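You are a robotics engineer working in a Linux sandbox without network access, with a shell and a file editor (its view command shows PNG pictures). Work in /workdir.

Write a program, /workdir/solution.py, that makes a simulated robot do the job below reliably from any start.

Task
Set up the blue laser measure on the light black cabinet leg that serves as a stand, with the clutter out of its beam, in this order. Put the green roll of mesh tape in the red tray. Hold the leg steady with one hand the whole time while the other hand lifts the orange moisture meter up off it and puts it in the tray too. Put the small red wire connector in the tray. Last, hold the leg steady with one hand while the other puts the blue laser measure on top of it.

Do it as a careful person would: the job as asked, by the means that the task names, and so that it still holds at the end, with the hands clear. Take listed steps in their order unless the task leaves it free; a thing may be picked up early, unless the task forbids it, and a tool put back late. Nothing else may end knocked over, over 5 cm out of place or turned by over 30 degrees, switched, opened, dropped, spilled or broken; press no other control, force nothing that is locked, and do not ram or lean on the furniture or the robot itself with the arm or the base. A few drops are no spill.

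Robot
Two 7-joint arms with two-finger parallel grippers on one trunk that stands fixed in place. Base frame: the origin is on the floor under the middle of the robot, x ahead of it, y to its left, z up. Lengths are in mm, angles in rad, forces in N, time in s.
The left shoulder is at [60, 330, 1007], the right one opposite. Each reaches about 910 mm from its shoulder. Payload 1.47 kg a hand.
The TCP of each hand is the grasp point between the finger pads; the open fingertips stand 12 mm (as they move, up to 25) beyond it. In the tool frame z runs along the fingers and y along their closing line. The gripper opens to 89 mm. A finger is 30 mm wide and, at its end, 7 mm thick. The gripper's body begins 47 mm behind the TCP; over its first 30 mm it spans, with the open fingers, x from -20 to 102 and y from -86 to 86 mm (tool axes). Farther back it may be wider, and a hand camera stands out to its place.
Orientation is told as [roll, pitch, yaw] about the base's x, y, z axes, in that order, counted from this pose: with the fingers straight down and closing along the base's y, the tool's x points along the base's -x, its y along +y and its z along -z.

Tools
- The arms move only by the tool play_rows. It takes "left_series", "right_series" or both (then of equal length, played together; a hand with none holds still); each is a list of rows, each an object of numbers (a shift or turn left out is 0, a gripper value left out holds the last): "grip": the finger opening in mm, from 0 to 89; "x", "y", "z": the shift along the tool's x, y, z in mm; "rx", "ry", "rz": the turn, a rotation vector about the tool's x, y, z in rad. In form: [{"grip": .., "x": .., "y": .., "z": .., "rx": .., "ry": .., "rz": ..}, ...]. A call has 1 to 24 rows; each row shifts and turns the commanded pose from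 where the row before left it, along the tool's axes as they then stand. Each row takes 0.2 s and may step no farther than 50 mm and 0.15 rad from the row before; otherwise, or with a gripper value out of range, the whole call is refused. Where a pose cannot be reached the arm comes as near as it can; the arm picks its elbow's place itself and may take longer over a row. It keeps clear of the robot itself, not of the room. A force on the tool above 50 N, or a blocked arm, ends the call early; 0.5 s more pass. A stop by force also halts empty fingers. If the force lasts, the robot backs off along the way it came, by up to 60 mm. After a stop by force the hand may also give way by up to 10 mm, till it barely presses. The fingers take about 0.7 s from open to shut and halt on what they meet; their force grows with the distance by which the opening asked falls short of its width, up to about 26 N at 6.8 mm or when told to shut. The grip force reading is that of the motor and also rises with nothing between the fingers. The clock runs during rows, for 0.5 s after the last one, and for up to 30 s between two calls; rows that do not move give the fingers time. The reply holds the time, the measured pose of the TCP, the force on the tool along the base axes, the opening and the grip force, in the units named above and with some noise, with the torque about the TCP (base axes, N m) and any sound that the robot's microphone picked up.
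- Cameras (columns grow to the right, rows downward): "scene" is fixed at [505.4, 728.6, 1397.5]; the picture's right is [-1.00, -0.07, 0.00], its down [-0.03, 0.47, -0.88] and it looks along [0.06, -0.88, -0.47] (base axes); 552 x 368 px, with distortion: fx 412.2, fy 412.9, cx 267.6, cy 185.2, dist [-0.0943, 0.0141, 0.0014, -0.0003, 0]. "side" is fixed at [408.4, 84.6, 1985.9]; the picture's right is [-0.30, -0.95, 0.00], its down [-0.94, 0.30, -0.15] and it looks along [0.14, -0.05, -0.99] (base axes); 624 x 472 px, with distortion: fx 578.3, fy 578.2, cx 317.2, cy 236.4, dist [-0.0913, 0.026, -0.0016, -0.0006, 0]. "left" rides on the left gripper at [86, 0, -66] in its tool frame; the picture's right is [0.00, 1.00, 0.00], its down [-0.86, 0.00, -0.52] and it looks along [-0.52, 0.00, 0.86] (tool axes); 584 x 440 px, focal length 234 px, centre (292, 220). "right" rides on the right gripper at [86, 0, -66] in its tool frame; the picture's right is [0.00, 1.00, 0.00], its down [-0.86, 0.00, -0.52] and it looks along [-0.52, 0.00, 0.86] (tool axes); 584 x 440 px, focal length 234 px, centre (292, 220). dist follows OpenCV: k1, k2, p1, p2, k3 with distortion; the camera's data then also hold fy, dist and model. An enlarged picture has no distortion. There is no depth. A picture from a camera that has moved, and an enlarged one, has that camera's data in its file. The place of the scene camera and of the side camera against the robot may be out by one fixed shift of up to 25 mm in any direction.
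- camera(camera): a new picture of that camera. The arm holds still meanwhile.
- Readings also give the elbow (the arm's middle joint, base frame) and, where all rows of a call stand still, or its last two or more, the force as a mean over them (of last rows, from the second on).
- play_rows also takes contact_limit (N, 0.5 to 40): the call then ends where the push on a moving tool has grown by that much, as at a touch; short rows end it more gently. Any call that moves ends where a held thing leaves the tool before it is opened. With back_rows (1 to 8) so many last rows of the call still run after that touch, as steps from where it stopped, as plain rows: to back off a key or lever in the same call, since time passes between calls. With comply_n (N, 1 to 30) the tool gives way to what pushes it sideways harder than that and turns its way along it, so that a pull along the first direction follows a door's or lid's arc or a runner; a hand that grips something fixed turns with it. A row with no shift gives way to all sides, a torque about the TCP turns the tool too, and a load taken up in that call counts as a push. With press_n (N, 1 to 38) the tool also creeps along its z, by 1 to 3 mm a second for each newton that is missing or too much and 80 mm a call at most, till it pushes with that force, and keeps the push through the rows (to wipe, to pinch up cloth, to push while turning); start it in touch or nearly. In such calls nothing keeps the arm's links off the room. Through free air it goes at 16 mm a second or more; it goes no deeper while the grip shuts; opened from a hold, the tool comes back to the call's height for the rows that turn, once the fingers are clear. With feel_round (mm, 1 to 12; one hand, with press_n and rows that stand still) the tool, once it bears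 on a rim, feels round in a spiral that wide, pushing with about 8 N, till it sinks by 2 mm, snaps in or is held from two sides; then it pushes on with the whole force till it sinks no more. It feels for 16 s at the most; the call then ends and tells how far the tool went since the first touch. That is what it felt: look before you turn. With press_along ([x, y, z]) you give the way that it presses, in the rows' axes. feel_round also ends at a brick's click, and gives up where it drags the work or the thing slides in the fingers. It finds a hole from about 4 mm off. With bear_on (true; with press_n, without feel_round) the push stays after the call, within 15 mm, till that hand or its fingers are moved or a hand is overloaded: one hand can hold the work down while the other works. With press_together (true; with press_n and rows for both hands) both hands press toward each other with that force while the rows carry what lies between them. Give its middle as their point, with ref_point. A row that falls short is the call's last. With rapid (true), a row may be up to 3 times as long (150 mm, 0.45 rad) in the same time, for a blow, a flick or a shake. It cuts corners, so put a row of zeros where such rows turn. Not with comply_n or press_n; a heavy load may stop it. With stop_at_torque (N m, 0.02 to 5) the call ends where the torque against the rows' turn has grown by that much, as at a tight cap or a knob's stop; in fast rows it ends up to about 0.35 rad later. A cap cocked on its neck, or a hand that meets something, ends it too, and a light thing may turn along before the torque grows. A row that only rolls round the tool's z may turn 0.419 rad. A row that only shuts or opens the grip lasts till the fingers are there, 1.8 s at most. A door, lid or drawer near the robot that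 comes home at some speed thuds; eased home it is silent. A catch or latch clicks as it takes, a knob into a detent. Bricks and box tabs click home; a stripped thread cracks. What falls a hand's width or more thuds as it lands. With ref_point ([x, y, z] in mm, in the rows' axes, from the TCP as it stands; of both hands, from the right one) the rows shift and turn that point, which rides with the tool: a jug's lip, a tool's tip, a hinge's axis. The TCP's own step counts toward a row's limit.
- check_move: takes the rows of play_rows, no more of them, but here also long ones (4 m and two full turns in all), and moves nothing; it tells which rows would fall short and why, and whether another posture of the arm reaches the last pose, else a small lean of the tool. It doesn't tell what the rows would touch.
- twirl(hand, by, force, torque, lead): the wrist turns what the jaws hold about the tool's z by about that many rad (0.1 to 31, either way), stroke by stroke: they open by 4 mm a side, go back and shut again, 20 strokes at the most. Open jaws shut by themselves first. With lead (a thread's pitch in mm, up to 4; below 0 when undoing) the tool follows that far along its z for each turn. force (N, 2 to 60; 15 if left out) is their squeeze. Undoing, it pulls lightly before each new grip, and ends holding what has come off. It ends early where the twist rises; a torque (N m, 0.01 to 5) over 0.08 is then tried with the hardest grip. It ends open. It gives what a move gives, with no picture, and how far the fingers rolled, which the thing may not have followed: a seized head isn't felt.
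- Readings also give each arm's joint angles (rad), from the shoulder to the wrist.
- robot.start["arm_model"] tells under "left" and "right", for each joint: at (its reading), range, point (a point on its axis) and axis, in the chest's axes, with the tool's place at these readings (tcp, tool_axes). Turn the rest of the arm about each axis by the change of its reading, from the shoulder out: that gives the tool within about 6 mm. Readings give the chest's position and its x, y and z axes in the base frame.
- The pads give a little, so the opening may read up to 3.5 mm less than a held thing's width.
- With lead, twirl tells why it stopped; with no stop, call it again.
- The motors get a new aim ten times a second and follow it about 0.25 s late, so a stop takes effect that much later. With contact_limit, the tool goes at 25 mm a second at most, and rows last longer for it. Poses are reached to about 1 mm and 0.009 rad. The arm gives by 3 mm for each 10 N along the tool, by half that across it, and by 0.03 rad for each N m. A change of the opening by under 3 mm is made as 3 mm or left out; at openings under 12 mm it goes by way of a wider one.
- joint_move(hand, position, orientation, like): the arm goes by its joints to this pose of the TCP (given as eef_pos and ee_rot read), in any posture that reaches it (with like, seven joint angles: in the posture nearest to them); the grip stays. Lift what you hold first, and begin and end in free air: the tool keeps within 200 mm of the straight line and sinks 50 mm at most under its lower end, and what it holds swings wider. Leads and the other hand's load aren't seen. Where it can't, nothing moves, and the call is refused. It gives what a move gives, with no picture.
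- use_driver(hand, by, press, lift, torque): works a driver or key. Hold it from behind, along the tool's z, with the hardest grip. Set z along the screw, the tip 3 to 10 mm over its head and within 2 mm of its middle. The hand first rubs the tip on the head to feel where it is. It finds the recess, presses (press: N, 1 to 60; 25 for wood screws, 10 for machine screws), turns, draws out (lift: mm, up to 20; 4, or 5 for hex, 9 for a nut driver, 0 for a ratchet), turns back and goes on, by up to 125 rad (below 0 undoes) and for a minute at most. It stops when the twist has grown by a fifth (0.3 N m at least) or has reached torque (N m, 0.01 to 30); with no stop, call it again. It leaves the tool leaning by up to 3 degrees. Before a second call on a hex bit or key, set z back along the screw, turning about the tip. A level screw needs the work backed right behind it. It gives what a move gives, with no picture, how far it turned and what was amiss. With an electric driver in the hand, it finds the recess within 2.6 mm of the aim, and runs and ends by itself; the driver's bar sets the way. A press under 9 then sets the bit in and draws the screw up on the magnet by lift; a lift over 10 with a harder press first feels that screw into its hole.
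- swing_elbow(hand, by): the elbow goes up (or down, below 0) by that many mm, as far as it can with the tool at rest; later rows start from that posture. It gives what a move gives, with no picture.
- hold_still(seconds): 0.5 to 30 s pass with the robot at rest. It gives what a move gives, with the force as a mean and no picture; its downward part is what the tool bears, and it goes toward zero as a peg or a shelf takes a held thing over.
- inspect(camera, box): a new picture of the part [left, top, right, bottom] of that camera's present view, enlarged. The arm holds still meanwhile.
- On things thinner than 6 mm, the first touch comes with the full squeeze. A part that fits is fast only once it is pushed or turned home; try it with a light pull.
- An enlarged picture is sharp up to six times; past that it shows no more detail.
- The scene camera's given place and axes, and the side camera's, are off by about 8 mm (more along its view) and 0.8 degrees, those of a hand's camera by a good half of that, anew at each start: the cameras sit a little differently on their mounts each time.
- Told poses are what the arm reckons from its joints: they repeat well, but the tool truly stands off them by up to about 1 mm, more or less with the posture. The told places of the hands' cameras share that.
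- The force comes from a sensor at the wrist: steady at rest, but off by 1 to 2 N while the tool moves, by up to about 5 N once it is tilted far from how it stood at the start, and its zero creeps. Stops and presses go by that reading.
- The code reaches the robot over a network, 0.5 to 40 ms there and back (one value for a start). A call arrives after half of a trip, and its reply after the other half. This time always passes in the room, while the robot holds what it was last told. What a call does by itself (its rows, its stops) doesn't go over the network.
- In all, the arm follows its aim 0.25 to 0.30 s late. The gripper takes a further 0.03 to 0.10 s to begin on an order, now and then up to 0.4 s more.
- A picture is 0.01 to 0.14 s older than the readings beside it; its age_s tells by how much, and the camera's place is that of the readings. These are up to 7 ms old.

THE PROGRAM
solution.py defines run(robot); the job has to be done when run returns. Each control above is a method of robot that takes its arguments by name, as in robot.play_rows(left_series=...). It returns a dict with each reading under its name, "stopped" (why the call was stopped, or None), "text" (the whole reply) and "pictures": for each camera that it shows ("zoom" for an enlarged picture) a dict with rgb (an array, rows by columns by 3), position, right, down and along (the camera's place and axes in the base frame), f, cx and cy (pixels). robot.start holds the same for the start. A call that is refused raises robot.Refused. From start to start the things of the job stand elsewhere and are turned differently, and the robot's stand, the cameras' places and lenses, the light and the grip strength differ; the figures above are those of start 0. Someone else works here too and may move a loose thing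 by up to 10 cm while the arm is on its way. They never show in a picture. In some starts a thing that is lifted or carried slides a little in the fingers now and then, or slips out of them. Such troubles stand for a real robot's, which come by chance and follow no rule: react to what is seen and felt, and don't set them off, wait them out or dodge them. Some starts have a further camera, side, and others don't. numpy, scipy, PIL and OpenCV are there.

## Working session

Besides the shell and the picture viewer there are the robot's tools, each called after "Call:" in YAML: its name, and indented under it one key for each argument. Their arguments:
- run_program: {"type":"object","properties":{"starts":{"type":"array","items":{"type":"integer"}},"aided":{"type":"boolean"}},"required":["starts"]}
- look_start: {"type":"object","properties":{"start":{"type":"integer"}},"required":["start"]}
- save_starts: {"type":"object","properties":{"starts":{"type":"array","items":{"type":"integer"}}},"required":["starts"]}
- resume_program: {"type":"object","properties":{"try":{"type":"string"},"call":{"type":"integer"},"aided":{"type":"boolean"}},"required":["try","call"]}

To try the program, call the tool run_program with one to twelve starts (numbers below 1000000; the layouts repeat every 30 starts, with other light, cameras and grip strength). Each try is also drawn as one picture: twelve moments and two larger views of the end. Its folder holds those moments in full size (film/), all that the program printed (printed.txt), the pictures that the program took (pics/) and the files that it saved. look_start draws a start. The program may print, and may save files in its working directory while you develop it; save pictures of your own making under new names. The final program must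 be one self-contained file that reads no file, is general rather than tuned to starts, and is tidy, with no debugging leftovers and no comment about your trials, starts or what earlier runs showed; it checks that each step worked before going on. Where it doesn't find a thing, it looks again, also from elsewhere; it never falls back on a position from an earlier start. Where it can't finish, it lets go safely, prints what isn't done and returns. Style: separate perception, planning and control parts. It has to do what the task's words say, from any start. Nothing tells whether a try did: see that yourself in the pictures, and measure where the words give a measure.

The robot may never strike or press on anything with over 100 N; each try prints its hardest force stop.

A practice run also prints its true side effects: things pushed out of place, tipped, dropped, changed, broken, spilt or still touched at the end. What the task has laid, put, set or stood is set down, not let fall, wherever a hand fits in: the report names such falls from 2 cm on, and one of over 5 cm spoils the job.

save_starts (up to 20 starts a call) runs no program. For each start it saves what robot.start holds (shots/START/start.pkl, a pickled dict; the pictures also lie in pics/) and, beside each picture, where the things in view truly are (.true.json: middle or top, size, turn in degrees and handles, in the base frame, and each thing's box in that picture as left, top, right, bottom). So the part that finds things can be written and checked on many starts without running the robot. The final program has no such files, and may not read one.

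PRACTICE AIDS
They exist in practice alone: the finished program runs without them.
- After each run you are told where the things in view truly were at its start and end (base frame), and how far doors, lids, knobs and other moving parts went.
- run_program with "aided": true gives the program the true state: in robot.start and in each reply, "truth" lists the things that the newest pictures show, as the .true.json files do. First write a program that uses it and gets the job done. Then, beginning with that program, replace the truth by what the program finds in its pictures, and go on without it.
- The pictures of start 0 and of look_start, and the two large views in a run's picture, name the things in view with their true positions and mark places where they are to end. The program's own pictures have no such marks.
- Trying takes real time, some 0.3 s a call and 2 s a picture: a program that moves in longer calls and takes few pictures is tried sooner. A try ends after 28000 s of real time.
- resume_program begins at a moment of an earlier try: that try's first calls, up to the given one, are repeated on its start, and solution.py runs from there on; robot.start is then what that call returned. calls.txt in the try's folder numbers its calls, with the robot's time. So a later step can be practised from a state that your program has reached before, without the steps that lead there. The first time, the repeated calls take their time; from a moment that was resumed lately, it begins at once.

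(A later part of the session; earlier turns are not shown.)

```bash
cd /workdir && cat src/f_task.py
```

```text
# ======================================================================================
# The task
# ======================================================================================

class Setback(Exception):
    """Something went wrong; the step starts again from a fresh look."""


class Moved(Setback):
    """A thing is not where the plan has it."""


class Unfinished(Exception):
    """A step can't be done."""


def displacement(thing, before, after):
    """How far the parts of a thing have moved, leaving out the turn of a round one."""
    distance, angle = apart(before, after)
    if thing.round:
        angle = length(after[:3, 2] - before[:3, 2])
    return distance + angle * thing.radius


class Lookout:
    """Keeps the model of the room in step with what the cameras show.

    doubts tells how far each thing's place may be off, lost holds the things that are not
    where the model has them, fallen those that have slipped, and load is the thing in a hand.
    """

    def __init__(self, driver):
        start = driver.readings
        chest = pose_of(start["chest position"], np.array(start["chest axes"]).T)
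        self.driver = driver
        self.room = Room({hand: Arm(start["arm_model"][hand], chest) for hand in HANDS})
        self.mounts = {camera: np.zeros(6) for camera in start["pictures"]}
        self.fixed_cameras = [camera for camera in start["pictures"] if camera not in HANDS]
        self.doubts = {}
        self.lost = set()
        self.fallen = set()
        self.load = None

    def now(self):
        """The room with the arms where they stand."""
        driver = self.driver
        for hand, arm in self.room.arms.items():
            joints, _ = arm.solve(driver.tool(hand)[None], driver.joints(hand)[None], rounds=3)
            self.room.stances[hand] = joints[0], driver.gap(hand)
        return self.room

    def shoot(self, camera, picture=None):
        room, load = self.now(), self.load
        things = dict(room.poses)
        if load:
            things[load.thing] = self.driver.tool(load.hand) @ load.held
        bodies = np.vstack([room.body(hand) for hand in HANDS if hand != camera])
        gap = self.driver.gap(camera) if camera in HANDS else None
        picture = picture or self.driver.picture(camera)
        shot = Shot(camera, picture, self.mounts, gap, bodies, things, room.bench)
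        keep_shot(self, shot, picture)  #DEV
        return shot

    def shoot_fixed(self):
        return [self.shoot(camera) for camera in self.fixed_cameras]

    def take_stock(self, shots):
        """Find the large things and the bench, and correct the cameras' mounts on them."""
        room = self.room
        for thing in (TRAY, METER, TAPE, LASER):
            if thing not in room.poses:
                rests = [(LEG_TOP if thing is METER else BENCH_TOP, UPRIGHT)]
                found = filter(None, (find(thing, [shot], rests) for shot in shots))
                best = max(found, default=None,
                           key=lambda one: merit(one) + 0.3 * (one.shots[0].camera != "scene"))
                room.poses.update({thing: best.pose} if best else {})
        if METER in room.poses and LEG not in room.poses:
            room.poses[LEG] = LEG.standing(*room.poses[METER][:2, 3], BENCH_TOP)
        for sighting in align_cameras(shots, room.poses.items()):
            room.poses[sighting.shape] = sighting.pose
        bench = find_bench(shots, room.poses.items())
        room.bench = room.bench if bench is None else bench
        note('bench', room.bench[:2, 3], np.degrees(heading(room.bench[:, 0])), {c: m * [1, 1, 1, 57.3, 57.3, 57.3] for c, m in self.mounts.items()})  #DEV

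    def over_tray(self, pose, margin=0.0):
        tray = self.room.poses.get(TRAY)
        return tray is not None and from_box((invert(tray) @ pose)[:3, 3], *TRAY_INSIDE) < margin

    def seek(self, thing, shots):
        """The best sighting of a thing anywhere in these pictures, or None."""
        poses = self.room.poses
        bearers = {BENCH_TOP: None}
        if TRAY in poses and thing in (TAPE, METER, LASER):
            bearers[TRAY_FLOOR] = TRAY
        if LEG in poses and thing in (METER, LASER):
            bearers[LEG_TOP] = LEG
        if TAPE in poses and thing in self.fallen - {TAPE}:
            bearers[poses[TAPE][2, 3] + TAPE.size[2] / 2] = TAPE

        def allowed(pose):
            bearer = bearers[min(bearers, key=lambda level: abs(level - thing.foot(pose)))]
            if bearer in (LEG, TAPE):
                return length((pose - poses[bearer])[:2, 3]) < (130 if bearer is LEG else 80)
            return (self.room.over_bench(pose[None, :3, 3], -15)[0]
                    and (TRAY_FLOOR not in bearers or self.over_tray(pose) == (bearer is TRAY)))

        attitudes = ATTITUDES[thing] if thing in self.fallen or thing is CONNECTOR else [UPRIGHT]
        known = {one: pose for one, pose in poses.items()
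                 if thing is CONNECTOR and one in (TRAY, LASER, METER, TAPE)}
        close = all(shot.camera in HANDS for shot in shots)
        found = find(thing, shots, list(itertools.product(bearers, attitudes)), known, allowed,
                     may_lean=close and thing in self.fallen - {CONNECTOR})
        note_sight(self, 'spot', thing, shots, found)  #DEV
        return found

    def spot(self, thing, shots):
        """Look for a thing all over these pictures; tells whether it was found."""
        found = self.seek(thing, shots)
        if found is not None:
            self.record(found)
        return found is not None

    def shows(self, thing, shot):
        """Look for a thing where it should be, and else all over a picture."""
        if thing in self.room.poses and thing not in self.lost:
            self.doubts[thing] = np.inf
            self.observe([shot])
            if np.isfinite(self.doubts[thing]):
                return True
        found = self.spot(thing, [shot])
        if found:
            self.observe([shot])
        return found

    def record(self, sighting):
        """Note where a thing is seen; what lies in the tray goes with it."""
        poses, thing, pose = self.room.poses, sighting.shape, sighting.pose
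        if thing is TRAY and TRAY in poses:
            pose = pose @ turn(z=np.pi * (pose[:3, 0] @ poses[TRAY][:3, 0] < 0))
            if displacement(TRAY, poses[TRAY], pose) > 15:
                for one in [one for one in poses if one is not TRAY and self.over_tray(poses[one])]:
                    self.expect(one, pose @ invert(poses[TRAY]) @ poses[one])
        poses[thing], self.doubts[thing] = pose, doubt(sighting)
        self.lost.discard(thing)

    def expect(self, thing, pose):
        """Note where a thing should be after it was handled."""
        self.room.poses[thing], self.doubts[thing] = pose, np.inf
        self.lost.discard(thing)

    def observe(self, shots):
        """Check the things against these pictures; gives those that are seen."""
        poses, seen = self.room.poses, set()
        for thing in list(poses):
            if thing is CONNECTOR and self.over_tray(poses[thing]):
                continue
            sighting = refit(thing, poses[thing], shots)
            if sighting.in_view < 0.15:
                continue
            note_sight(self, 'fit', thing, shots, sighting)  #DEV
            close = shots[0].camera in HANDS
            clear_view = sighting.in_view > 0.45 and doubt(sighting) < (4 if close else 10)
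            rival = clear_view and sighting.support < (0.72 if close else 0.5) and self.seek(
                thing, shots)
            if rival and (sighting.support < 0.38 or merit(rival) > sighting.support + 0.15):
                seen.add(thing)
                self.record(rival)
            elif sighting.support > 0.38:
                seen.add(thing)
                moved = displacement(thing, poses[thing], sighting.pose)
                if sighting.in_view > 0.3 and sighting.support > 0.45 and doubt(sighting) < max(
                        1.3 * self.doubts.get(thing, 2.5), moved / (2.5 if close else 6)):
                    self.record(sighting)
            elif clear_view:
                self.lost.add(thing)
        self.lost -= seen
        return seen

    def weigh_up_load(self, shot):
        """Measure how the held thing lies in the hand."""
        load = self.load
        held = None if load.thing is CONNECTOR else find_in_hand(load.thing, shot, load.held)
        if held is not None:
            load.held = held
            shot.things[load.thing] = shot.tool @ held

    def lose_load(self):
        """Note that the held thing has fallen, somewhere under the hand."""
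        load, self.load = self.load, None
        x, y, _ = (self.driver.tool(load.hand) @ load.held)[:3, 3]
        self.expect(load.thing, load.thing.standing(x, y, BENCH_TOP))
        self.lost.add(load.thing)
        self.fallen.add(load.thing)


class Hands:
    """The moves of the hands, each checked as it goes.

    hold is the grasp of the hand that steadies the leg; trails are the ways the hands came in.
    """

    def __init__(self, driver, lookout):
        self.driver, self.lookout, self.room = driver, lookout, lookout.room
        self.hold = None
        self.trails = {hand: [] for hand in HANDS}

    def space(self, hand):
        return Workspace(self.lookout.now(), hand)

    def free(self):
        return [hand for hand in HANDS if not (self.hold and self.hold.hand == hand)]

    def travel(self, hand, joints):
        """Move an empty hand through free air; tells whether there was a way."""
        space = self.space(hand)
        if apart(self.driver.tool(hand), space.arm.tool(joints))[0] < 5 and np.allclose(
                space.joints, joints, atol=0.15):
            return True
        stops = plan_travel(space, space.joints, joints, space.gap)
        note('no way') if stops is None else None  #DEV
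        for stop in stops or ():
            self.trails[hand] = []
            stopped = self.driver.swing(hand, space.arm, stop)
            if stopped:
                raise Setback(f"the {hand} arm was stopped: {stopped}")
        return stops is not None

    def park(self, *hands):
        for hand in hands:
            home = home_joints(self.room.arms[hand], hand)
            if not self.travel(hand, home):
                self.back_out(hand)
            if self.travel(hand, home):
                self.driver.set_gap(hand, OPEN)

    def view(self, hand, point, unlike=(), slant=0.0):
        """Bring a hand's camera to a view of a point; gives its azimuth, or None."""
        views = [view for view in plan_views(self.space(hand), point, slant)
                 if all(abs(wrap(view.azimuth - azimuth)) > 0.9 for azimuth in unlike)]
        for view in views[:4]:
            if self.travel(hand, view.joints):
                self.driver.set_gap(hand, OPEN)
                return view.azimuth
        return None

    def follow(self, hand, waypoints, **options):
        for waypoint in waypoints:
            stopped = self.driver.glide(hand, waypoint, **options)
            distance, angle = apart(self.driver.tool(hand), waypoint)
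            if stopped or distance > 6 or angle > 0.06:
                raise Setback(f"the {hand} hand was stopped: {stopped or 'it fell short'}")

    def back_out(self, hand):
        """Take an empty hand out from among the things."""
        space = self.space(hand)
        way = plan_way_out(space, space.joints, space.gap, 80)
        trail, self.trails[hand] = self.trails[hand], []
        if way is None:
            note('escape')  #DEV
            for waypoint in plan_escape(space, trail[::-1]):
                self.driver.glide(hand, waypoint, step=5, contact_limit=8)
        else:
            for waypoint in way.waypoints:
                self.driver.glide(hand, waypoint, step=12)

    def watch(self, hand, thing, planned):
        """Check by the hand's camera that all stands as planned; gives the thing's small shift."""
        lookout, poses = self.lookout, self.room.poses
        for _ in range(2):
            lookout.observe([lookout.shoot(hand)])
            moved = [one for one, pose in planned.items()
                     if displacement(one, pose, poses[one]) > (8 if one is thing else 14)]
            moved += [thing] * (thing in lookout.lost)
            if not moved:
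                if thing.round:
                    return shift(*(poses[thing] - planned[thing])[:3, 3])
                return poses[thing] @ invert(planned[thing])
            self.driver.pause(0.6)
        raise Moved(f"the {moved[0].name} is not where it was")

    def approach(self, grasp, way_in, thing, planned):
        """Bring the fingers to a thing, following it with the camera on the way."""
        hand, driver = grasp.hand, self.driver
        driver.set_gap(hand, grasp.opening)
        if not self.travel(hand, way_in.path[-1]):
            raise Setback(f"there is no way to the {thing.name}")
        way = way_in.waypoints[::-1] + [grasp.tool]
        if apart(*way[-2:])[0] > 50:
            way.insert(-1, blend(*way[-2:], 0.5))
        for waypoint in way[1:]:
            moved = self.watch(hand, thing, planned)
            self.trails[hand].append(driver.tool(hand))
            self.follow(hand, [moved @ waypoint], step=8, contact_limit=5)
        moved = self.watch(hand, thing, planned)
        if apart(moved @ grasp.tool, driver.tool(hand))[0] > 2:
            self.follow(hand, [moved @ grasp.tool], step=3, contact_limit=5)
        return moved

    def take_hold(self, hold, planned):
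        moved = self.approach(hold, hold.way_in, LEG, planned)
        hold.way_out.tools = moved @ hold.way_out.tools
        gap = self.driver.squeeze(hold.hand, hold.width)
        if abs(gap - hold.width) > 9:
            self.driver.let_go(hold.hand, hold.opening)
            raise Setback("the fingers missed the leg")
        self.hold = hold

    def release_hold(self):
        hold, self.hold = self.hold, None
        if hold:
            self.driver.let_go(hold.hand, hold.opening)
            self.back_out(hold.hand)
            self.lookout.observe([self.lookout.shoot(hold.hand)])
            self.park(hold.hand)

    def pick(self, plan, thing, planned):
        grasp, hand = plan.grasp, plan.grasp.hand
        self.approach(grasp, plan.way_in, thing, planned)
        gap = self.driver.squeeze(hand, grasp.width)
        note('gripped', thing.name, gap, grasp.width)  #DEV
        if not -8 < gap - grasp.width < (8 if thing.round else 3):
            self.driver.let_go(hand, grasp.opening)
            self.lookout.lost.add(thing)
            self.lookout.fallen.update({thing} & {CONNECTOR})
            raise Setback(f"the fingers missed the {thing.name}")
        self.lookout.load = SimpleNamespace(hand=hand, thing=thing, held=grasp.held, width=gap,
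                                            origin=self.room.poses.pop(thing))
        self.trails[hand] = []
< truncated lines 331-415 >
...              or driver.glide(hand, shift(z=0 if delivery.short else -5) @ down, step=1.5,
                                   contact_limit=2.5))
        self.check_grip()
        note('set down', bool(touched), (driver.tool(hand) - down)[:3, 3])  #DEV
        if touched and driver.tool(hand)[2, 3] - down[2, 3] > 12:
            self.convey([over], step=8)
            raise Setback(f"the {thing.name} met something on the way down")
        driver.let_go(hand, delivery.opening)
        self.lookout.load = None
        self.lookout.expect(thing, delivery.target)
        off = shift(*(driver.tool(hand) - delivery.way_out.tools[0])[:3, 3])
        self.follow(hand, [off @ waypoint for waypoint in delivery.way_out.waypoints], step=12)

    def put_aside(self):
        """Set the load down on the free bench, or failing that, where it is."""
        load = self.lookout.load
        try:
            self.deliver(lambda room, thing, attitude: bench_targets(
                Workspace(room.imagined({thing: load.origin}), load.hand), thing, attitude))
        except Setback:
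            if self.lookout.load:
                self.put_down_here()
            raise

    def put_down_here(self):
        """Lower the load till something bears it, and let go."""
        load, driver = self.lookout.load, self.driver
        tool = driver.tool(load.hand)
        drop = load.thing.foot(tool @ load.held) - BENCH_TOP + 3
        driver.glide(load.hand, shift(z=-drop) @ tool, step=4, contact_limit=3)
        driver.let_go(load.hand, load.width + 14)
        self.lookout.lose_load()
        self.back_out(load.hand)

    def drag(self, plan, thing, planned):
        """Slide a thing over the bench with the fingertips on its top."""
        hand, driver = plan.touch.hand, self.driver
        above = self.approach(plan.touch, plan.way_in, thing, planned) @ plan.touch.tool
        if not driver.glide(hand, shift(z=-14) @ above, step=1.5, contact_limit=3):
            raise Setback(f"the fingertips missed the {thing.name}")
        start = driver.tool(hand)
        driver.press_through(hand, subdivided([start, plan.slide @ start], 7, 1)[1:], -UP, 4)
        self.trails[hand] = []
        slide = shift(*(driver.tool(hand) - start)[:2, 3])
        self.lookout.expect(thing, slide @ self.room.poses[thing])
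        driver.glide(hand, shift(z=9) @ driver.tool(hand), step=4)
        self.back_out(hand)


# A plan that costs more than fair is worth bringing the thing nearer first.
STEPS = (SimpleNamespace(thing=TAPE, goal=TRAY, steadied=False, fair=5.0),
         SimpleNamespace(thing=METER, goal=TRAY, steadied=True, fair=6.5),
         SimpleNamespace(thing=CONNECTOR, goal=TRAY, steadied=False, fair=5.5),
         SimpleNamespace(thing=LASER, goal=LEG, steadied=True, fair=4.5))


def described(step):
    return f"put the {step.thing.name} {'in' if step.goal is TRAY else 'on'} the {step.goal.name}"


class Job:
    """The steps of the job, and what is done when one goes wrong."""

    ATTEMPTS = 15

    def __init__(self, robot):
        self.driver = Driver(robot)
        self.lookout = Lookout(self.driver)
        self.hands = Hands(self.driver, self.lookout)
        self.room = self.lookout.room
        self.tape_ends = (-1, 1)

    def find_bearings(self):
        """Find the bench from where the hands start, turning their cameras about if need be."""
        driver, lookout = self.driver, self.lookout
        shots = [lookout.shoot(*pair) for pair in driver.readings["pictures"].items()]
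        lookout.take_stock(shots)
        for spin in (turn(y=0.4), turn(z=0.7), turn(z=-1.4)):
            if self.room.bench is not None:
                break
            for hand in HANDS:
                driver.glide(hand, driver.tool(hand) @ spin)
                shots.append(lookout.shoot(hand))
            lookout.take_stock(shots)
        if self.room.bench is None:
            raise Unfinished("the bench can't be found")

    def survey(self):
        """Look over the bench with each hand's camera from two sides."""
        room, lookout, hands = self.room, self.lookout, self.hands
        middle = carry(room.bench, np.array([[-270.0, 190, 30]]))[0]
        hands.park(*HANDS)
        shots = lookout.shoot_fixed()
        for hand in HANDS:
            azimuths = []
            for _ in range(2):
                azimuth = hands.view(hand, middle, azimuths)
                if azimuth is not None:
                    azimuths.append(azimuth)
                    shots.append(lookout.shoot(hand))
            hands.park(hand)
        lookout.take_stock(shots)
        close = [shot for shot in shots if shot.camera in HANDS] or shots
        lookout.observe(close)
        if not lookout.spot(CONNECTOR, close):
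            lookout.spot(CONNECTOR, shots)
        room.clutter = find_clutter(shots, room.poses.items(), room.bench)
        note_clutter(room)  #DEV

    def look_for(self, thing, spots):
        """View these places one after another till a thing is found; tells whether it is."""
        room, lookout, hands = self.room, self.lookout, self.hands
        on_end = thing is LASER and abs(room.poses.get(thing, UPRIGHT)[2, 0]) > 0.7
        azimuths = []
        for spot in spots:
            for hand in sorted(hands.free(), key=lambda h: length(spot - room.arms[h].shoulder)):
                hands.park(*set(hands.free()) - {hand})
                azimuth = hands.view(hand, spot, azimuths[-1:], slant=1.0 * on_end)
                if azimuth is not None:
                    azimuths.append(azimuth)
                    if lookout.shows(thing, lookout.shoot(hand)):
                        return True
                    break
        return False

    def search(self, thing):
        """Find a thing with a hand's camera: where it should be, and then all over the bench."""
        room, lookout = self.room, self.lookout
        last = room.poses.get(thing)
        for views in (1, 3) if last is not None else ():
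            if self.look_for(thing, [last[:3, 3]] * views):
                return
            lookout.fallen.update({thing} - {TRAY, LEG})
        if lookout.spot(thing, lookout.shoot_fixed()):
            if self.look_for(thing, [room.poses[thing][:3, 3]] * 2):
                return
        if self.look_for(thing, carry(room.bench, corners((-380, -620, -150), (170, 400), (0,)))):
            return
        if thing is CONNECTOR and last is not None and lookout.over_tray(last, margin=40):
            # It fell at the tray and is nowhere outside it; red on red doesn't show.
            lookout.expect(thing, thing.standing(*room.poses[TRAY][:2, 3], TRAY_FLOOR))
        elif self.hands.hold:
            self.hands.release_hold()
            self.search(thing)
        else:
            room.poses.pop(thing, None)
            raise Unfinished(f"the {thing.name} can't be found")

    def locate(self, *things):
        for thing in things:
            if thing in self.lookout.lost or thing not in self.room.poses:
                self.search(thing)

    def check_from_afar(self):
        """Take a close look at whatever the fixed cameras show in a new place."""
        poses, before = self.room.poses, dict(self.room.poses)
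        self.lookout.observe(self.lookout.shoot_fixed())
        for thing, pose in before.items():
            if displacement(thing, pose, poses[thing]) > 10:
                self.look_for(thing, [poses[thing][:3, 3], pose[:3, 3]])

    def is_done(self, step):
        poses, thing = self.room.poses, step.thing
        if thing not in poses or step.goal not in poses or thing in self.lookout.lost:
            return False
        pose = invert(poses[step.goal]) @ poses[thing]
        if step.goal is LEG:
            return (length(pose[:2, 3]) < 14 and pose[2, 2] > 0.99
                    and abs(thing.foot(poses[thing]) - LEG_TOP) < 5)
        leaves_room = thing is not TAPE or abs(pose[0, 3]) > 34 or self.is_done(STEPS[1])
        return (from_box(carry(pose, thing.skin), *TRAY_INSIDE).max() < 8
                and thing.foot(poses[thing]) < TRAY_FLOOR + 8 and leaves_room)

    def targets(self, step):
        """The function that gives the places for the step's thing."""
        hold = self.hands.hold
        if step.goal is TRAY:
            return functools.partial(tray_targets, ends=self.tape_ends)
        if hold is None:
            return leg_targets
        return lambda room, thing, lie: sparing(hold, thing, leg_targets(room, thing, lie))

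    def plan_step(self, step, room):
        """The best plan for a step; for a device that can't go on the leg as it lies, a turn."""
        thing, hands = step.thing, self.hands
        attitude = resting_attitude(thing, room.poses[thing])
        if step.goal is LEG and attitude is not UPRIGHT:
            return plan_righting(room, thing, hands.free())
        room = room.steadied() if step.steadied else room
        targets = self.targets(step)(room, thing, attitude)
        planner = plan_steadied if step.steadied and not hands.hold else plan_alone
        middle = (room.poses[thing] + room.poses[step.goal])[:3, 3] / 2
        best = None
        for hand in sorted(hands.free(), key=lambda h: length(middle - room.arms[h].shoulder)):
            best = cheapest([best, planner(Workspace(room, hand), thing, targets)])
            if best and best.cost < (4.2 if best.hold else 2.5):
                break
        return best

    def choose_tape_end(self):
        """Give the tape the end of the tray that suits it and the meter best."""
        room, costs = self.lookout.now().wary(), {}
        for end in (-1, 1):
            self.tape_ends = (end,)
            after = room.imagined({TAPE: room.poses[TRAY] @ shift(45 * end, 0, -1)})
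            tape, meter = self.plan_step(STEPS[0], room), self.plan_step(STEPS[1], after)
            costs[end] = (min(tape.cost, 7) if tape else 8) + (meter.cost if meter else 20)
        self.tape_ends = (min(costs, key=costs.get),)
        note('tape end', costs)  #DEV

    @contextlib.contextmanager
    def trying(self, grasp):
        """Make a grasp less attractive if it goes wrong."""
        try:
            yield
        except Setback as setback:
            self.room.mishaps[grasp.hand, grasp.kind] += 0.3 if isinstance(setback, Moved) else 1
            raise

    def is_worth_it(self, detour, plan):
        if plan is None:
            return detour.then is not None or not self.hands.hold
        return detour.cost < plan.cost + 2 and detour.then.cost < plan.cost - 0.8

    def relocate(self, detour, thing, planned):
        if hasattr(detour, "touch"):
            self.hands.drag(detour, thing, planned)
        else:
            with self.trying(detour.grasp):
                self.hands.pick(detour, thing, planned)
                self.hands.deliver(lambda *_: detour.targets)
        self.search(thing)

    def carry_out(self, plan, step, planned):
        lookout, hands, thing, hand = self.lookout, self.hands, step.thing, plan.grasp.hand
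        if plan.hold:
            with self.trying(plan.hold):
                hands.take_hold(plan.hold, planned)
        with self.trying(plan.grasp):
            hands.pick(plan, thing, planned)
            hands.deliver(self.targets(step))
        if thing not in lookout.observe([lookout.shoot(hand)]) and thing is not CONNECTOR:
            lookout.lost.add(thing)
            lookout.fallen.add(thing)

    def attempt(self, step):
        """Do a step, or bring its thing to a better place for it."""
        hands, thing = self.hands, step.thing
        room, planned = self.lookout.now(), dict(self.room.poses)
        wary = room.wary()
        plan = self.plan_step(step, wary) or self.plan_step(step, room)
        note_plan(plan)  #DEV
        if hasattr(plan, "targets"):
            return self.relocate(plan, thing, planned)
        if (plan is None or plan.cost > step.fair) and planned[thing][2, 3] < LEG_TOP:
            detour = plan_relocation(wary, thing, hands.free(),
                                     functools.partial(self.plan_step, step), step.fair)
            note_plan(detour)  #DEV
            if detour and self.is_worth_it(detour, plan):
                return self.relocate(detour, thing, planned)
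        if plan is not None:
            return self.carry_out(plan, step, planned)
        if hands.hold:
            return hands.release_hold()
        raise Unfinished(f"the hands can't get at the {thing.name}")

    def recover(self):
        """Set down what a hand holds, and take the working hands out from among the things."""
        hands = self.hands
        if self.lookout.load:
            thing = self.lookout.load.thing
            hands.put_aside()
            self.lookout.lost.add(thing)
        for hand in hands.free():
            space = hands.space(hand)
            if hands.trails[hand] or space.clearance(space.joints[None], space.gap) < 12:
                hands.back_out(hand)

    def accomplish(self, step):
        """Work at a step till it is seen to be done and the leg is let go again."""
        hands = self.hands
        for _ in range(self.ATTEMPTS + 1):
            try:
                self.recover()
                self.locate(step.goal, step.thing, *[LEG] * step.steadied)
                hands.park(*hands.free())
                if self.is_done(step):
                    hands.release_hold()
                    self.locate(step.thing)
                if self.is_done(step):
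                    return
                self.check_from_afar()
                self.locate(step.goal, step.thing, *[LEG] * step.steadied)
                hands.park(*hands.free())
                self.attempt(step)
            except Setback as setback:
                print(f"Trying again to {described(step)}: {setback}")
                note('SETBACK', setback)  #DEV
        raise Unfinished("it went wrong too often")

    def do(self):
        self.find_bearings()
        self.survey()
        self.locate(TRAY, TAPE, METER, LEG)
        self.hands.park(*HANDS)
        self.choose_tape_end()
        for step in STEPS:
            note('=====', step.thing.name)  #DEV
            self.accomplish(step)

    def give_up(self):
        """Set down what is held, let go of the leg and draw the arms in."""
        hands = self.hands
        if self.room.bench is None:
            return
        for action in (self.recover, hands.release_hold, lambda: hands.park(*HANDS)):
            with contextlib.suppress(Setback, self.driver.robot.Refused):
                action()


def run(robot):
    start_trace(robot)  #DEV
    job = Job(robot)
    try:
        job.do()
    except (Setback, Unfinished, robot.Refused) as reason:
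        print("Stopping:", reason)
        note('STOP', reason)  #DEV
        job.give_up()
    undone = [step for step in STEPS if not job.is_done(step)]
    for step in undone:
        print("Not done:", described(step))
    if not undone:
        print("All four steps are done.")
```

Call:
run_program:
  starts: [74,88,83,104,118,108,115,120,110,112,113,116]
  aided: true

```text
start 74: the program ran to its end; ended at 287 s after 165 calls; force stops 0; side effects: none; picture: runs/031_start74/film.png
truly, at the start (base frame, mm): mesh tape middle [724.0, -411.0, 916.0], turned 48.0 degrees; punch list tray top [489.0, -160.0, 894.0], turned 45.0 degrees; cabinet leg middle [663.0, 45.0, 940.0], turned -135.0 degrees; moisture meter middle [657.0, 39.0, 1004.0], turned -135.0 degrees; wire connector middle [623.0, -57.0, 903.0], turned 176.0 degrees; laser measure middle [692.0, 204.0, 905.0], turned -48.0 degrees; moisture meter power switch middle [698.0, 80.0, 1025.0], turned to -0.0 degrees (shut 0.0, open 50.0); punch list tray middle [489.0, -160.0, 920.0], turned 45.0 degrees; laser measure power switch middle [659.0, 240.0, 927.0], turned to 0.0 degrees (shut 0.0, open 50.0); laser measure measure key middle [681.0, 216.0, 924.0], slid to -0.0 (shut 0.0, open 4.0)
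truly, at the end (base frame, mm): mesh tape middle [460.0, -195.0, 919.0], turned 38.0 degrees; punch list tray top [489.0, -160.0, 894.0], turned 45.0 degrees; cabinet leg middle [662.0, 44.0, 940.0], turned -134.0 degrees; moisture meter middle [538.0, -109.0, 908.0], turned 135.0 degrees; wire connector middle [460.0, -195.0, 907.0], turned -143.0 degrees; laser measure middle [662.0, 43.0, 1005.0], turned -100.0 degrees
truly, parts that move: moisture meter power switch turns from 0 (shut) to 50 (open) degrees: -0 at the start, -0 to -0 on the way, -0 at the end; laser measure power switch turns from 0 (shut) to 50 (open) degrees: 0 at the start, 0 to 0 on the way, -0 at the end; laser measure measure key slides from 0 (shut) to 4 (open) mm: -0 at the start, -0 to -0 on the way, -0 at the end
All four steps are done.

start 88: the program ran to its end; ended at 333 s after 183 calls; force stops 0; side effects: none; picture: runs/031_start88/film.png
truly, at the start (base frame, mm): mesh tape middle [597.0, 155.0, 915.0], turned 177.0 degrees; punch list tray top [372.0, 200.0, 894.0], turned 0.0 degrees; cabinet leg middle [372.0, 450.0, 940.0], turned -90.0 degrees; moisture meter middle [372.0, 442.0, 1004.0], turned -90.0 degrees; wire connector middle [415.0, 328.0, 903.0], turned -48.0 degrees; laser measure middle [501.0, 691.0, 905.0], turned 163.0 degrees; moisture meter power switch middle [372.0, 500.0, 1025.0], turned to -0.0 degrees (shut 0.0, open 50.0); punch list tray middle [372.0, 200.0, 920.0], turned 0.0 degrees; laser measure measure key middle [517.0, 686.0, 924.0], slid to -0.0 (shut 0.0, open 4.0); laser measure power switch middle [547.0, 677.0, 927.0], turned to 0.0 degrees (shut 0.0, open 50.0); green cord middle [653.0, 444.0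, 894.0]
truly, at the end (base frame, mm): mesh tape middle [326.0, 205.0, 919.0], turned -154.0 degrees; punch list tray top [372.0, 200.0, 894.0], turned 0.0 degrees; cabinet leg middle [371.0, 450.0, 940.0], turned -91.0 degrees; moisture meter middle [438.0, 198.0, 908.0], turned -90.0 degrees; wire connector middle [328.0, 205.0, 907.0], turned -48.0 degrees; laser measure middle [371.0, 450.0, 1005.0], turned -120.0 degrees; laser measure measure key middle [379.0, 464.0, 1024.0], slid to -0.0 (shut 0.0, open 4.0); laser measure power switch middle [395.0, 492.0, 1027.0], turned to -0.0 degrees (shut 0.0, open 50.0); moisture meter power switch middle [438.0, 256.0, 929.0], turned to -0.0 degrees (shut 0.0, open 50.0); punch list tray middle [372.0, 200.0, 920.0], turned 0.0 degrees
truly, parts that move: moisture meter power switch turns from 0 (shut) to 50 (open) degrees: -0 at the start, -0 to -0 on the way, -0 at the end; laser measure measure key slides from 0 (shut) to 4 (open) mm: -0 at the start, -0 to -0 on the way, -0 at the end; laser measure power switch turns from 0 (shut) to 50 (open) degrees: 0 at the start, 0 to 0 on the way, -0 at the end
All four steps are done.

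start 83: the program ran to its end; ended at 350 s after 205 calls; force stops 0; side effects: none; picture: runs/031_start83/film.png
truly, at the start (base frame, mm): mesh tape middle [740.0, -213.0, 915.0], turned -103.0 degrees; punch list tray top [551.0, 15.0, 894.0], turned -45.0 degrees; cabinet leg middle [728.0, 192.0, 940.0], turned -135.0 degrees; moisture meter middle [722.0, 186.0, 1004.0], turned -135.0 degrees; wire connector middle [658.0, 91.0, 903.0], turned 9.0 degrees; laser measure middle [795.0, 346.0, 905.0], turned 139.0 degrees
truly, at the end (base frame, mm): mesh tape middle [516.0, 45.0, 919.0], turned -125.0 degrees; punch list tray top [551.0, 15.0, 894.0], turned -45.0 degrees; cabinet leg middle [728.0, 188.0, 940.0], turned -148.0 degrees; moisture meter middle [609.0, -42.0, 908.0], turned -142.0 degrees; laser measure middle [728.0, 186.0, 1005.0], turned 89.0 degrees
truly, parts that move: moisture meter power switch turns from 0 (shut) to 50 (open) degrees: -0 at the start, -0 to -0 on the way, -0 at the end; laser measure measure key slides from 0 (shut) to 4 (open) mm: -0 at the start, -0 to -0 on the way, -0 at the end; laser measure power switch turns from 0 (shut) to 50 (open) degrees: 0 at the start, 0 to 0 on the way, -0 at the end; bar clamp screw handle turns from 0 (shut) to 2160 (open) degrees: 0 at the start, 0 to 0 on the way, 0 at the end
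Trying again to put the moisture meter in the red tray: the wire connector is not where it was
Trying again to put the moisture meter in the red tray: the wire connector is not where it was
Trying again to put the moisture meter in the red tray: the wire connector is not where it was
Trying again to put the moisture meter in the red tray: the wire connector is not where it was
All four steps are done.

start 104: the program ran to its end; ended at 314 s after 183 calls; force stops 0; side effects: none; picture: runs/031_start104/film.png
truly, at the start (base frame, mm): mesh tape middle [724.0, -411.0, 916.0], turned 48.0 degrees; punch list tray top [489.0, -160.0, 894.0], turned 45.0 degrees; cabinet leg middle [663.0, 45.0, 940.0], turned -135.0 degrees; moisture meter middle [657.0, 39.0, 1004.0], turned -135.0 degrees; wire connector middle [623.0, -57.0, 903.0], turned 176.0 degrees; laser measure middle [692.0, 204.0, 905.0], turned -48.0 degrees; punch list tray middle [489.0, -160.0, 920.0], turned 45.0 degrees
truly, at the end (base frame, mm): mesh tape middle [460.0, -194.0, 919.0], turned 42.0 degrees; punch list tray top [489.0, -160.0, 894.0], turned 45.0 degrees; cabinet leg middle [662.0, 45.0, 940.0], turned -134.0 degrees; moisture meter middle [544.0, -102.0, 908.0], turned 143.0 degrees; wire connector middle [458.0, -194.0, 907.0], turned -175.0 degrees; laser measure middle [663.0, 44.0, 1005.0], turned -100.0 degrees
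truly, parts that move: moisture meter power switch turns from 0 (shut) to 50 (open) degrees: -0 at the start, -0 to -0 on the way, -0 at the end; laser measure power switch turns from 0 (shut) to 50 (open) degrees: 0 at the start, 0 to 0 on the way, -0 at the end; laser measure measure key slides from 0 (shut) to 4 (open) mm: -0 at the start, -0 to -0 on the way, -0 at the end
Trying again to put the moisture meter in the red tray: the wire connector is not where it was
All four steps are done.

start 118: the program ran to its end; ended at 369 s after 200 calls; force stops 0; side effects: none; picture: runs/031_start118/film.png
truly, at the start (base frame, mm): mesh tape middle [597.0, 155.0, 915.0], turned 177.0 degrees; punch list tray top [372.0, 200.0, 894.0], turned 0.0 degrees; cabinet leg middle [372.0, 450.0, 940.0], turned -90.0 degrees; moisture meter middle [372.0, 443.0, 1004.0], turned -90.0 degrees; wire connector middle [415.0, 328.0, 903.0], turned -47.0 degrees; laser measure middle [501.0, 691.0, 905.0], turned 163.0 degrees; moisture meter power switch middle [372.0, 500.0, 1025.0], turned to -0.0 degrees (shut 0.0, open 50.0); punch list tray middle [372.0, 200.0, 920.0], turned 0.0 degrees
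truly, at the end (base frame, mm): mesh tape middle [327.0, 205.0, 919.0], turned -154.0 degrees; cabinet leg middle [395.0, 393.0, 940.0], turned -99.0 degrees; moisture meter middle [443.0, 198.0, 908.0], turned -90.0 degrees; wire connector middle [327.0, 204.0, 907.0], turned -67.0 degrees; laser measure middle [396.0, 393.0, 1005.0], turned -141.0 degrees; laser measure measure key middle [408.0, 403.0, 1024.0], slid to -0.0 (shut 0.0, open 4.0); laser measure power switch middle [433.0, 423.0, 1027.0], turned to -0.0 degrees (shut 0.0, open 50.0); moisture meter power switch middle [443.0, 256.0, 929.0], turned to -0.0 degrees (shut 0.0, open 50.0); punch list tray middle [372.0, 200.0, 920.0], turned 0.0 degrees
truly, parts that move: moisture meter power switch turns from 0 (shut) to 50 (open) degrees: -0 at the start, -0 to -0 on the way, -0 at the end; laser measure measure key slides from 0 (shut) to 4 (open) mm: -0 at the start, -0 to -0 on the way, -0 at the end; laser measure power switch turns from 0 (shut) to 50 (open) degrees: 0 at the start, 0 to 0 on the way, -0 at the end
Trying again to put the wire connector in the red tray: the cabinet leg is not where it was
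All four steps are done.

start 108: the program ran to its end; ended at 763 s after 346 calls; force stops 0; side effects: none; picture: runs/031_start108/film.png
truly, at the start (base frame, mm): mesh tape middle [720.0, 255.0, 915.0], turned 60.0 degrees; punch list tray top [421.0, 251.0, 894.0], turned 0.0 degrees; cabinet leg middle [424.0, 500.0, 940.0], turned -90.0 degrees; moisture meter middle [424.0, 493.0, 1004.0], turned -90.0 degrees; wire connector middle [444.0, 369.0, 903.0], turned 165.0 degrees; laser measure middle [582.0, 699.0, 905.0], turned 65.0 degrees; moisture meter power switch middle [424.0, 550.0, 1025.0], turned to -0.0 degrees (shut 0.0, open 50.0); punch list tray middle [421.0, 251.0, 920.0], turned 0.0 degrees; laser measure power switch middle [562.0, 655.0, 927.0], turned to 0.0 degrees (shut 0.0, open 50.0)
truly, at the end (base frame, mm): mesh tape middle [465.0, 251.0, 919.0], turned 34.0 degrees; punch list tray top [421.0, 251.0, 894.0], turned 0.0 degrees; cabinet leg middle [423.0, 500.0, 940.0], turned -84.0 degrees; moisture meter middle [341.0, 255.0, 908.0], turned -82.0 degrees; wire connector middle [465.0, 252.0, 907.0], turned -180.0 degrees; laser measure middle [424.0, 501.0, 1005.0], turned -110.0 degrees; laser measure measure key middle [430.0, 516.0, 1024.0], slid to -0.0 (shut 0.0, open 4.0); laser measure power switch middle [441.0, 547.0, 1027.0], turned to -0.0 degrees (shut 0.0, open 50.0); moisture meter power switch middle [334.0, 312.0, 929.0], turned to -0.0 degrees (shut 0.0, open 50.0); punch list tray middle [421.0, 251.0, 920.0], turned 0.0 degrees
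truly, parts that move: moisture meter power switch turns from 0 (shut) to 50 (open) degrees: -0 at the start, -0 to -0 on the way, -0 at the end; laser measure power switch turns from 0 (shut) to 50 (open) degrees: 0 at the start, 0 to 0 on the way, -0 at the end; laser measure measure key slides from 0 (shut) to 4 (open) mm: -0 at the start, -0 to 3.9 on the way, -0 at the end
Trying again to put the laser measure on the cabinet leg: the laser measure slipped out of the fingers
Trying again to put the laser measure on the cabinet leg: the laser measure slipped out of the fingers
Trying again to put the laser measure on the cabinet leg: the left arm was stopped: stopped (left hand): the arm was blocked; the commanded pose is now the measured one
Trying again to put the laser measure on the cabinet leg: the left arm was stopped: stopped (left hand): the arm was blocked; the commanded pose is now the measured one
Trying again to put the laser measure on the cabinet leg: the left arm was stopped: stopped (left hand): the held thing left the tool; the commanded pose is now the measured one
All four steps are done.

start 115: the program ran to its end; ended at 425 s after 258 calls; force stops 0; side effects: none; picture: runs/031_start115/film.png
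truly, at the start (base frame, mm): mesh tape middle [952.0, -179.0, 915.0], turned 104.0 degrees; punch list tray top [703.0, -160.0, 894.0], turned 167.0 degrees; cabinet leg middle [756.0, 100.0, 940.0], turned -90.0 degrees; moisture meter middle [756.0, 92.0, 1004.0], turned -90.0 degrees; wire connector middle [624.0, 205.0, 903.0], turned 45.0 degrees; laser measure middle [888.0, 290.0, 905.0], turned -101.0 degrees; moisture meter power switch middle [756.0, 150.0, 1025.0], turned to -0.0 degrees (shut 0.0, open 50.0)
truly, at the end (base frame, mm): mesh tape middle [659.0, -146.0, 919.0], turned -151.0 degrees; punch list tray top [703.0, -160.0, 894.0], turned 167.0 degrees; cabinet leg middle [756.0, 99.0, 940.0], turned -92.0 degrees; moisture meter middle [781.0, -177.0, 908.0], turned -109.0 degrees; wire connector middle [657.0, -147.0, 907.0], turned 46.0 degrees; laser measure middle [756.0, 99.0, 1005.0], turned 110.0 degrees
truly, parts that move: moisture meter power switch turns from 0 (shut) to 50 (open) degrees: -0 at the start, -0 to -0 on the way, -0 at the end; laser measure measure key slides from 0 (shut) to 4 (open) mm: -0 at the start, -0 to -0 on the way, -0 at the end; laser measure power switch turns from 0 (shut) to 50 (open) degrees: 0 at the start, 0 to 0 on the way, -0 at the end
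Trying again to put the laser measure on the cabinet leg: the laser measure slipped out of the fingers
Trying again to put the laser measure on the cabinet leg: the laser measure slipped out of the fingers
Trying again to put the laser measure on the cabinet leg: the laser measure slipped out of the fingers
Trying again to put the laser measure on the cabinet leg: the laser measure slipped out of the fingers
All four steps are done.

start 120: the program ran to its end; ended at 445 s after 207 calls; force stops 0; side effects: none; picture: runs/031_start120/film.png
truly, at the start (base frame, mm): mesh tape middle [691.0, -322.0, 915.0], turned -83.0 degrees; punch list tray top [529.0, -105.0, 894.0], turned -45.0 degrees; cabinet leg middle [706.0, 72.0, 940.0], turned -135.0 degrees; moisture meter middle [700.0, 67.0, 1004.0], turned -135.0 degrees; wire connector middle [601.0, 47.0, 903.0], turned 110.0 degrees; laser measure middle [735.0, 214.0, 905.0], turned -9.0 degrees; punch list tray middle [529.0, -105.0, 920.0], turned -45.0 degrees; moisture meter power switch middle [741.0, 108.0, 1025.0], turned to -0.0 degrees (shut 0.0, open 50.0); laser measure power switch middle [688.0, 222.0, 927.0], turned to 0.0 degrees (shut 0.0, open 50.0); laser measure measure key middle [719.0, 216.0, 924.0], slid to -0.0 (shut 0.0, open 4.0)
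truly, at the end (base frame, mm): mesh tape middle [557.0, -139.0, 919.0], turned -83.0 degrees; cabinet leg middle [704.0, 71.0, 940.0], turned -135.0 degrees; moisture meter middle [471.0, -49.0, 908.0], turned -127.0 degrees; wire connector middle [564.0, -138.0, 907.0], turned 144.0 degrees; laser measure middle [706.0, 70.0, 1005.0], turned 0.0 degrees
truly, parts that move: moisture meter power switch turns from 0 (shut) to 50 (open) degrees: -0 at the start, -0 to -0 on the way, -0 at the end; laser measure power switch turns from 0 (shut) to 50 (open) degrees: 0 at the start, 0 to 0 on the way, -0 at the end; laser measure measure key slides from 0 (shut) to 4 (open) mm: -0 at the start, -0 to -0 on the way, -0 at the end
All four steps are done.

start 110: the program ran to its end; ended at 160 s after 94 calls; force stops 0; side effects: none; picture: runs/031_start110/film.png
truly, at the start (base frame, mm): mesh tape middle [666.0, -484.0, 915.0], turned -179.0 degrees; punch list tray top [461.0, -236.0, 894.0], turned 124.0 degrees; cabinet leg middle [613.0, -47.0, 940.0], turned -135.0 degrees; moisture meter middle [608.0, -53.0, 1004.0], turned -135.0 degrees; wire connector middle [656.0, -167.0, 903.0], turned -37.0 degrees; laser measure middle [924.0, 193.0, 905.0], turned 77.0 degrees; moisture meter power switch middle [649.0, -12.0, 1025.0], turned to -0.0 degrees (shut 0.0, open 50.0)
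truly, at the end (base frame, mm): mesh tape middle [490.0, -270.0, 919.0], turned -169.0 degrees; cabinet leg middle [613.0, -47.0, 940.0], turned -135.0 degrees; moisture meter middle [608.0, -53.0, 1004.0], turned -135.0 degrees; wire connector middle [656.0, -167.0, 903.0], turned -37.0 degrees; laser measure middle [924.0, 193.0, 905.0], turned 77.0 degrees; punch list tray middle [461.0, -236.0, 920.0], turned 124.0 degrees
truly, parts that move: moisture meter power switch turns from 0 (shut) to 50 (open) degrees: -0 at the start, -0 to -0 on the way, -0 at the end; laser measure power switch turns from 0 (shut) to 50 (open) degrees: 0 at the start, 0 to 0 on the way, 0 at the end; laser measure measure key slides from 0 (shut) to 4 (open) mm: -0 at the start, -0 to -0 on the way, -0 at the end
Trying again to put the moisture meter in the red tray: the cabinet leg is not where it was
Stopping: the cabinet leg can't be found
Not done: put the moisture meter in the red tray
Not done: put the wire connector in the red tray
Not done: put the laser measure on the cabinet leg

start 112: the program ran to its end; ended at 282 s after 146 calls; force stops 0; side effects: none; picture: runs/031_start112/film.png
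truly, at the start (base frame, mm): mesh tape middle [741.0, -259.0, 915.0], turned -58.0 degrees; punch list tray top [525.0, -2.0, 894.0], turned 36.0 degrees; cabinet leg middle [740.0, 108.0, 940.0], turned -135.0 degrees; moisture meter middle [735.0, 103.0, 1004.0], turned -135.0 degrees; wire connector middle [852.0, 161.0, 903.0], turned -164.0 degrees; laser measure middle [794.0, 323.0, 905.0], turned -48.0 degrees; punch list tray middle [525.0, -2.0, 920.0], turned 36.0 degrees
truly, at the end (base frame, mm): mesh tape middle [492.0, -33.0, 919.0], turned -26.0 degrees; punch list tray top [525.0, -2.0, 894.0], turned 36.0 degrees; cabinet leg middle [741.0, 108.0, 940.0], turned -137.0 degrees; moisture meter middle [574.0, 42.0, 908.0], turned 126.0 degrees; wire connector middle [492.0, -31.0, 907.0], turned 134.0 degrees; laser measure middle [742.0, 109.0, 1005.0], turned -10.0 degrees
truly, parts that move: moisture meter power switch turns from 0 (shut) to 50 (open) degrees: -0 at the start, -0 to -0 on the way, -0 at the end; laser measure measure key slides from 0 (shut) to 4 (open) mm: -0 at the start, -0 to -0 on the way, -0 at the end; laser measure power switch turns from 0 (shut) to 50 (open) degrees: 0 at the start, 0 to 0 on the way, -0 at the end
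All four steps are done.

start 113: the program ran to its end; ended at 448 s after 234 calls; force stops 0; side effects: none; picture: runs/031_start113/film.png
truly, at the start (base frame, mm): mesh tape middle [740.0, -213.0, 915.0], turned -103.0 degrees; punch list tray top [551.0, 15.0, 894.0], turned -45.0 degrees; cabinet leg middle [728.0, 192.0, 940.0], turned -135.0 degrees; moisture meter middle [722.0, 186.0, 1004.0], turned -135.0 degrees; wire connector middle [658.0, 91.0, 903.0], turned 9.0 degrees; laser measure middle [795.0, 346.0, 905.0], turned 139.0 degrees; punch list tray middle [551.0, 15.0, 920.0], turned -45.0 degrees; moisture meter power switch middle [763.0, 227.0, 1025.0], turned to -0.0 degrees (shut 0.0, open 50.0)
truly, at the end (base frame, mm): mesh tape middle [578.0, -20.0, 919.0], turned -99.0 degrees; punch list tray top [551.0, 15.0, 894.0], turned -45.0 degrees; cabinet leg middle [727.0, 192.0, 940.0], turned -135.0 degrees; moisture meter middle [494.0, 73.0, 908.0], turned -127.0 degrees; wire connector middle [580.0, -20.0, 907.0], turned 122.0 degrees; laser measure middle [729.0, 192.0, 1005.0], turned 40.0 degrees
truly, parts that move: moisture meter power switch turns from 0 (shut) to 50 (open) degrees: -0 at the start, -0 to -0 on the way, -0 at the end; laser measure measure key slides from 0 (shut) to 4 (open) mm: -0 at the start, -0 to -0 on the way, -0 at the end; laser measure power switch turns from 0 (shut) to 50 (open) degrees: 0 at the start, 0 to 0 on the way, -0 at the end
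All four steps are done.

start 116: the program ran to its end; ended at 260 s after 151 calls; force stops 0; side effects: none; picture: runs/031_start116/film.png
truly, at the start (base frame, mm): mesh tape middle [720.0, -263.0, 915.0], turned -40.0 degrees; punch list tray top [508.0, -74.0, 894.0], turned 140.0 degrees; cabinet leg middle [741.0, 37.0, 940.0], turned -135.0 degrees; moisture meter middle [736.0, 32.0, 1004.0], turned -135.0 degrees; wire connector middle [814.0, 97.0, 903.0], turned 75.0 degrees; laser measure middle [921.0, 194.0, 905.0], turned -31.0 degrees; punch list tray middle [508.0, -74.0, 920.0], turned 140.0 degrees
truly, at the end (base frame, mm): mesh tape middle [477.0, -42.0, 919.0], turned -23.0 degrees; cabinet leg middle [739.0, 37.0, 940.0], turned -136.0 degrees; moisture meter middle [564.0, -123.0, 908.0], turned -139.0 degrees; wire connector middle [478.0, -40.0, 907.0], turned 95.0 degrees; laser measure middle [741.0, 37.0, 1005.0], turned -1.0 degrees
truly, parts that move: moisture meter power switch turns from 0 (shut) to 50 (open) degrees: -0 at the start, -0 to -0 on the way, -0 at the end; laser measure power switch turns from 0 (shut) to 50 (open) degrees: 0 at the start, 0 to 0 on the way, -0 at the end; laser measure measure key slides from 0 (shut) to 4 (open) mm: -0 at the start, -0 to -0 on the way, -0 at the end
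All four steps are done.
```

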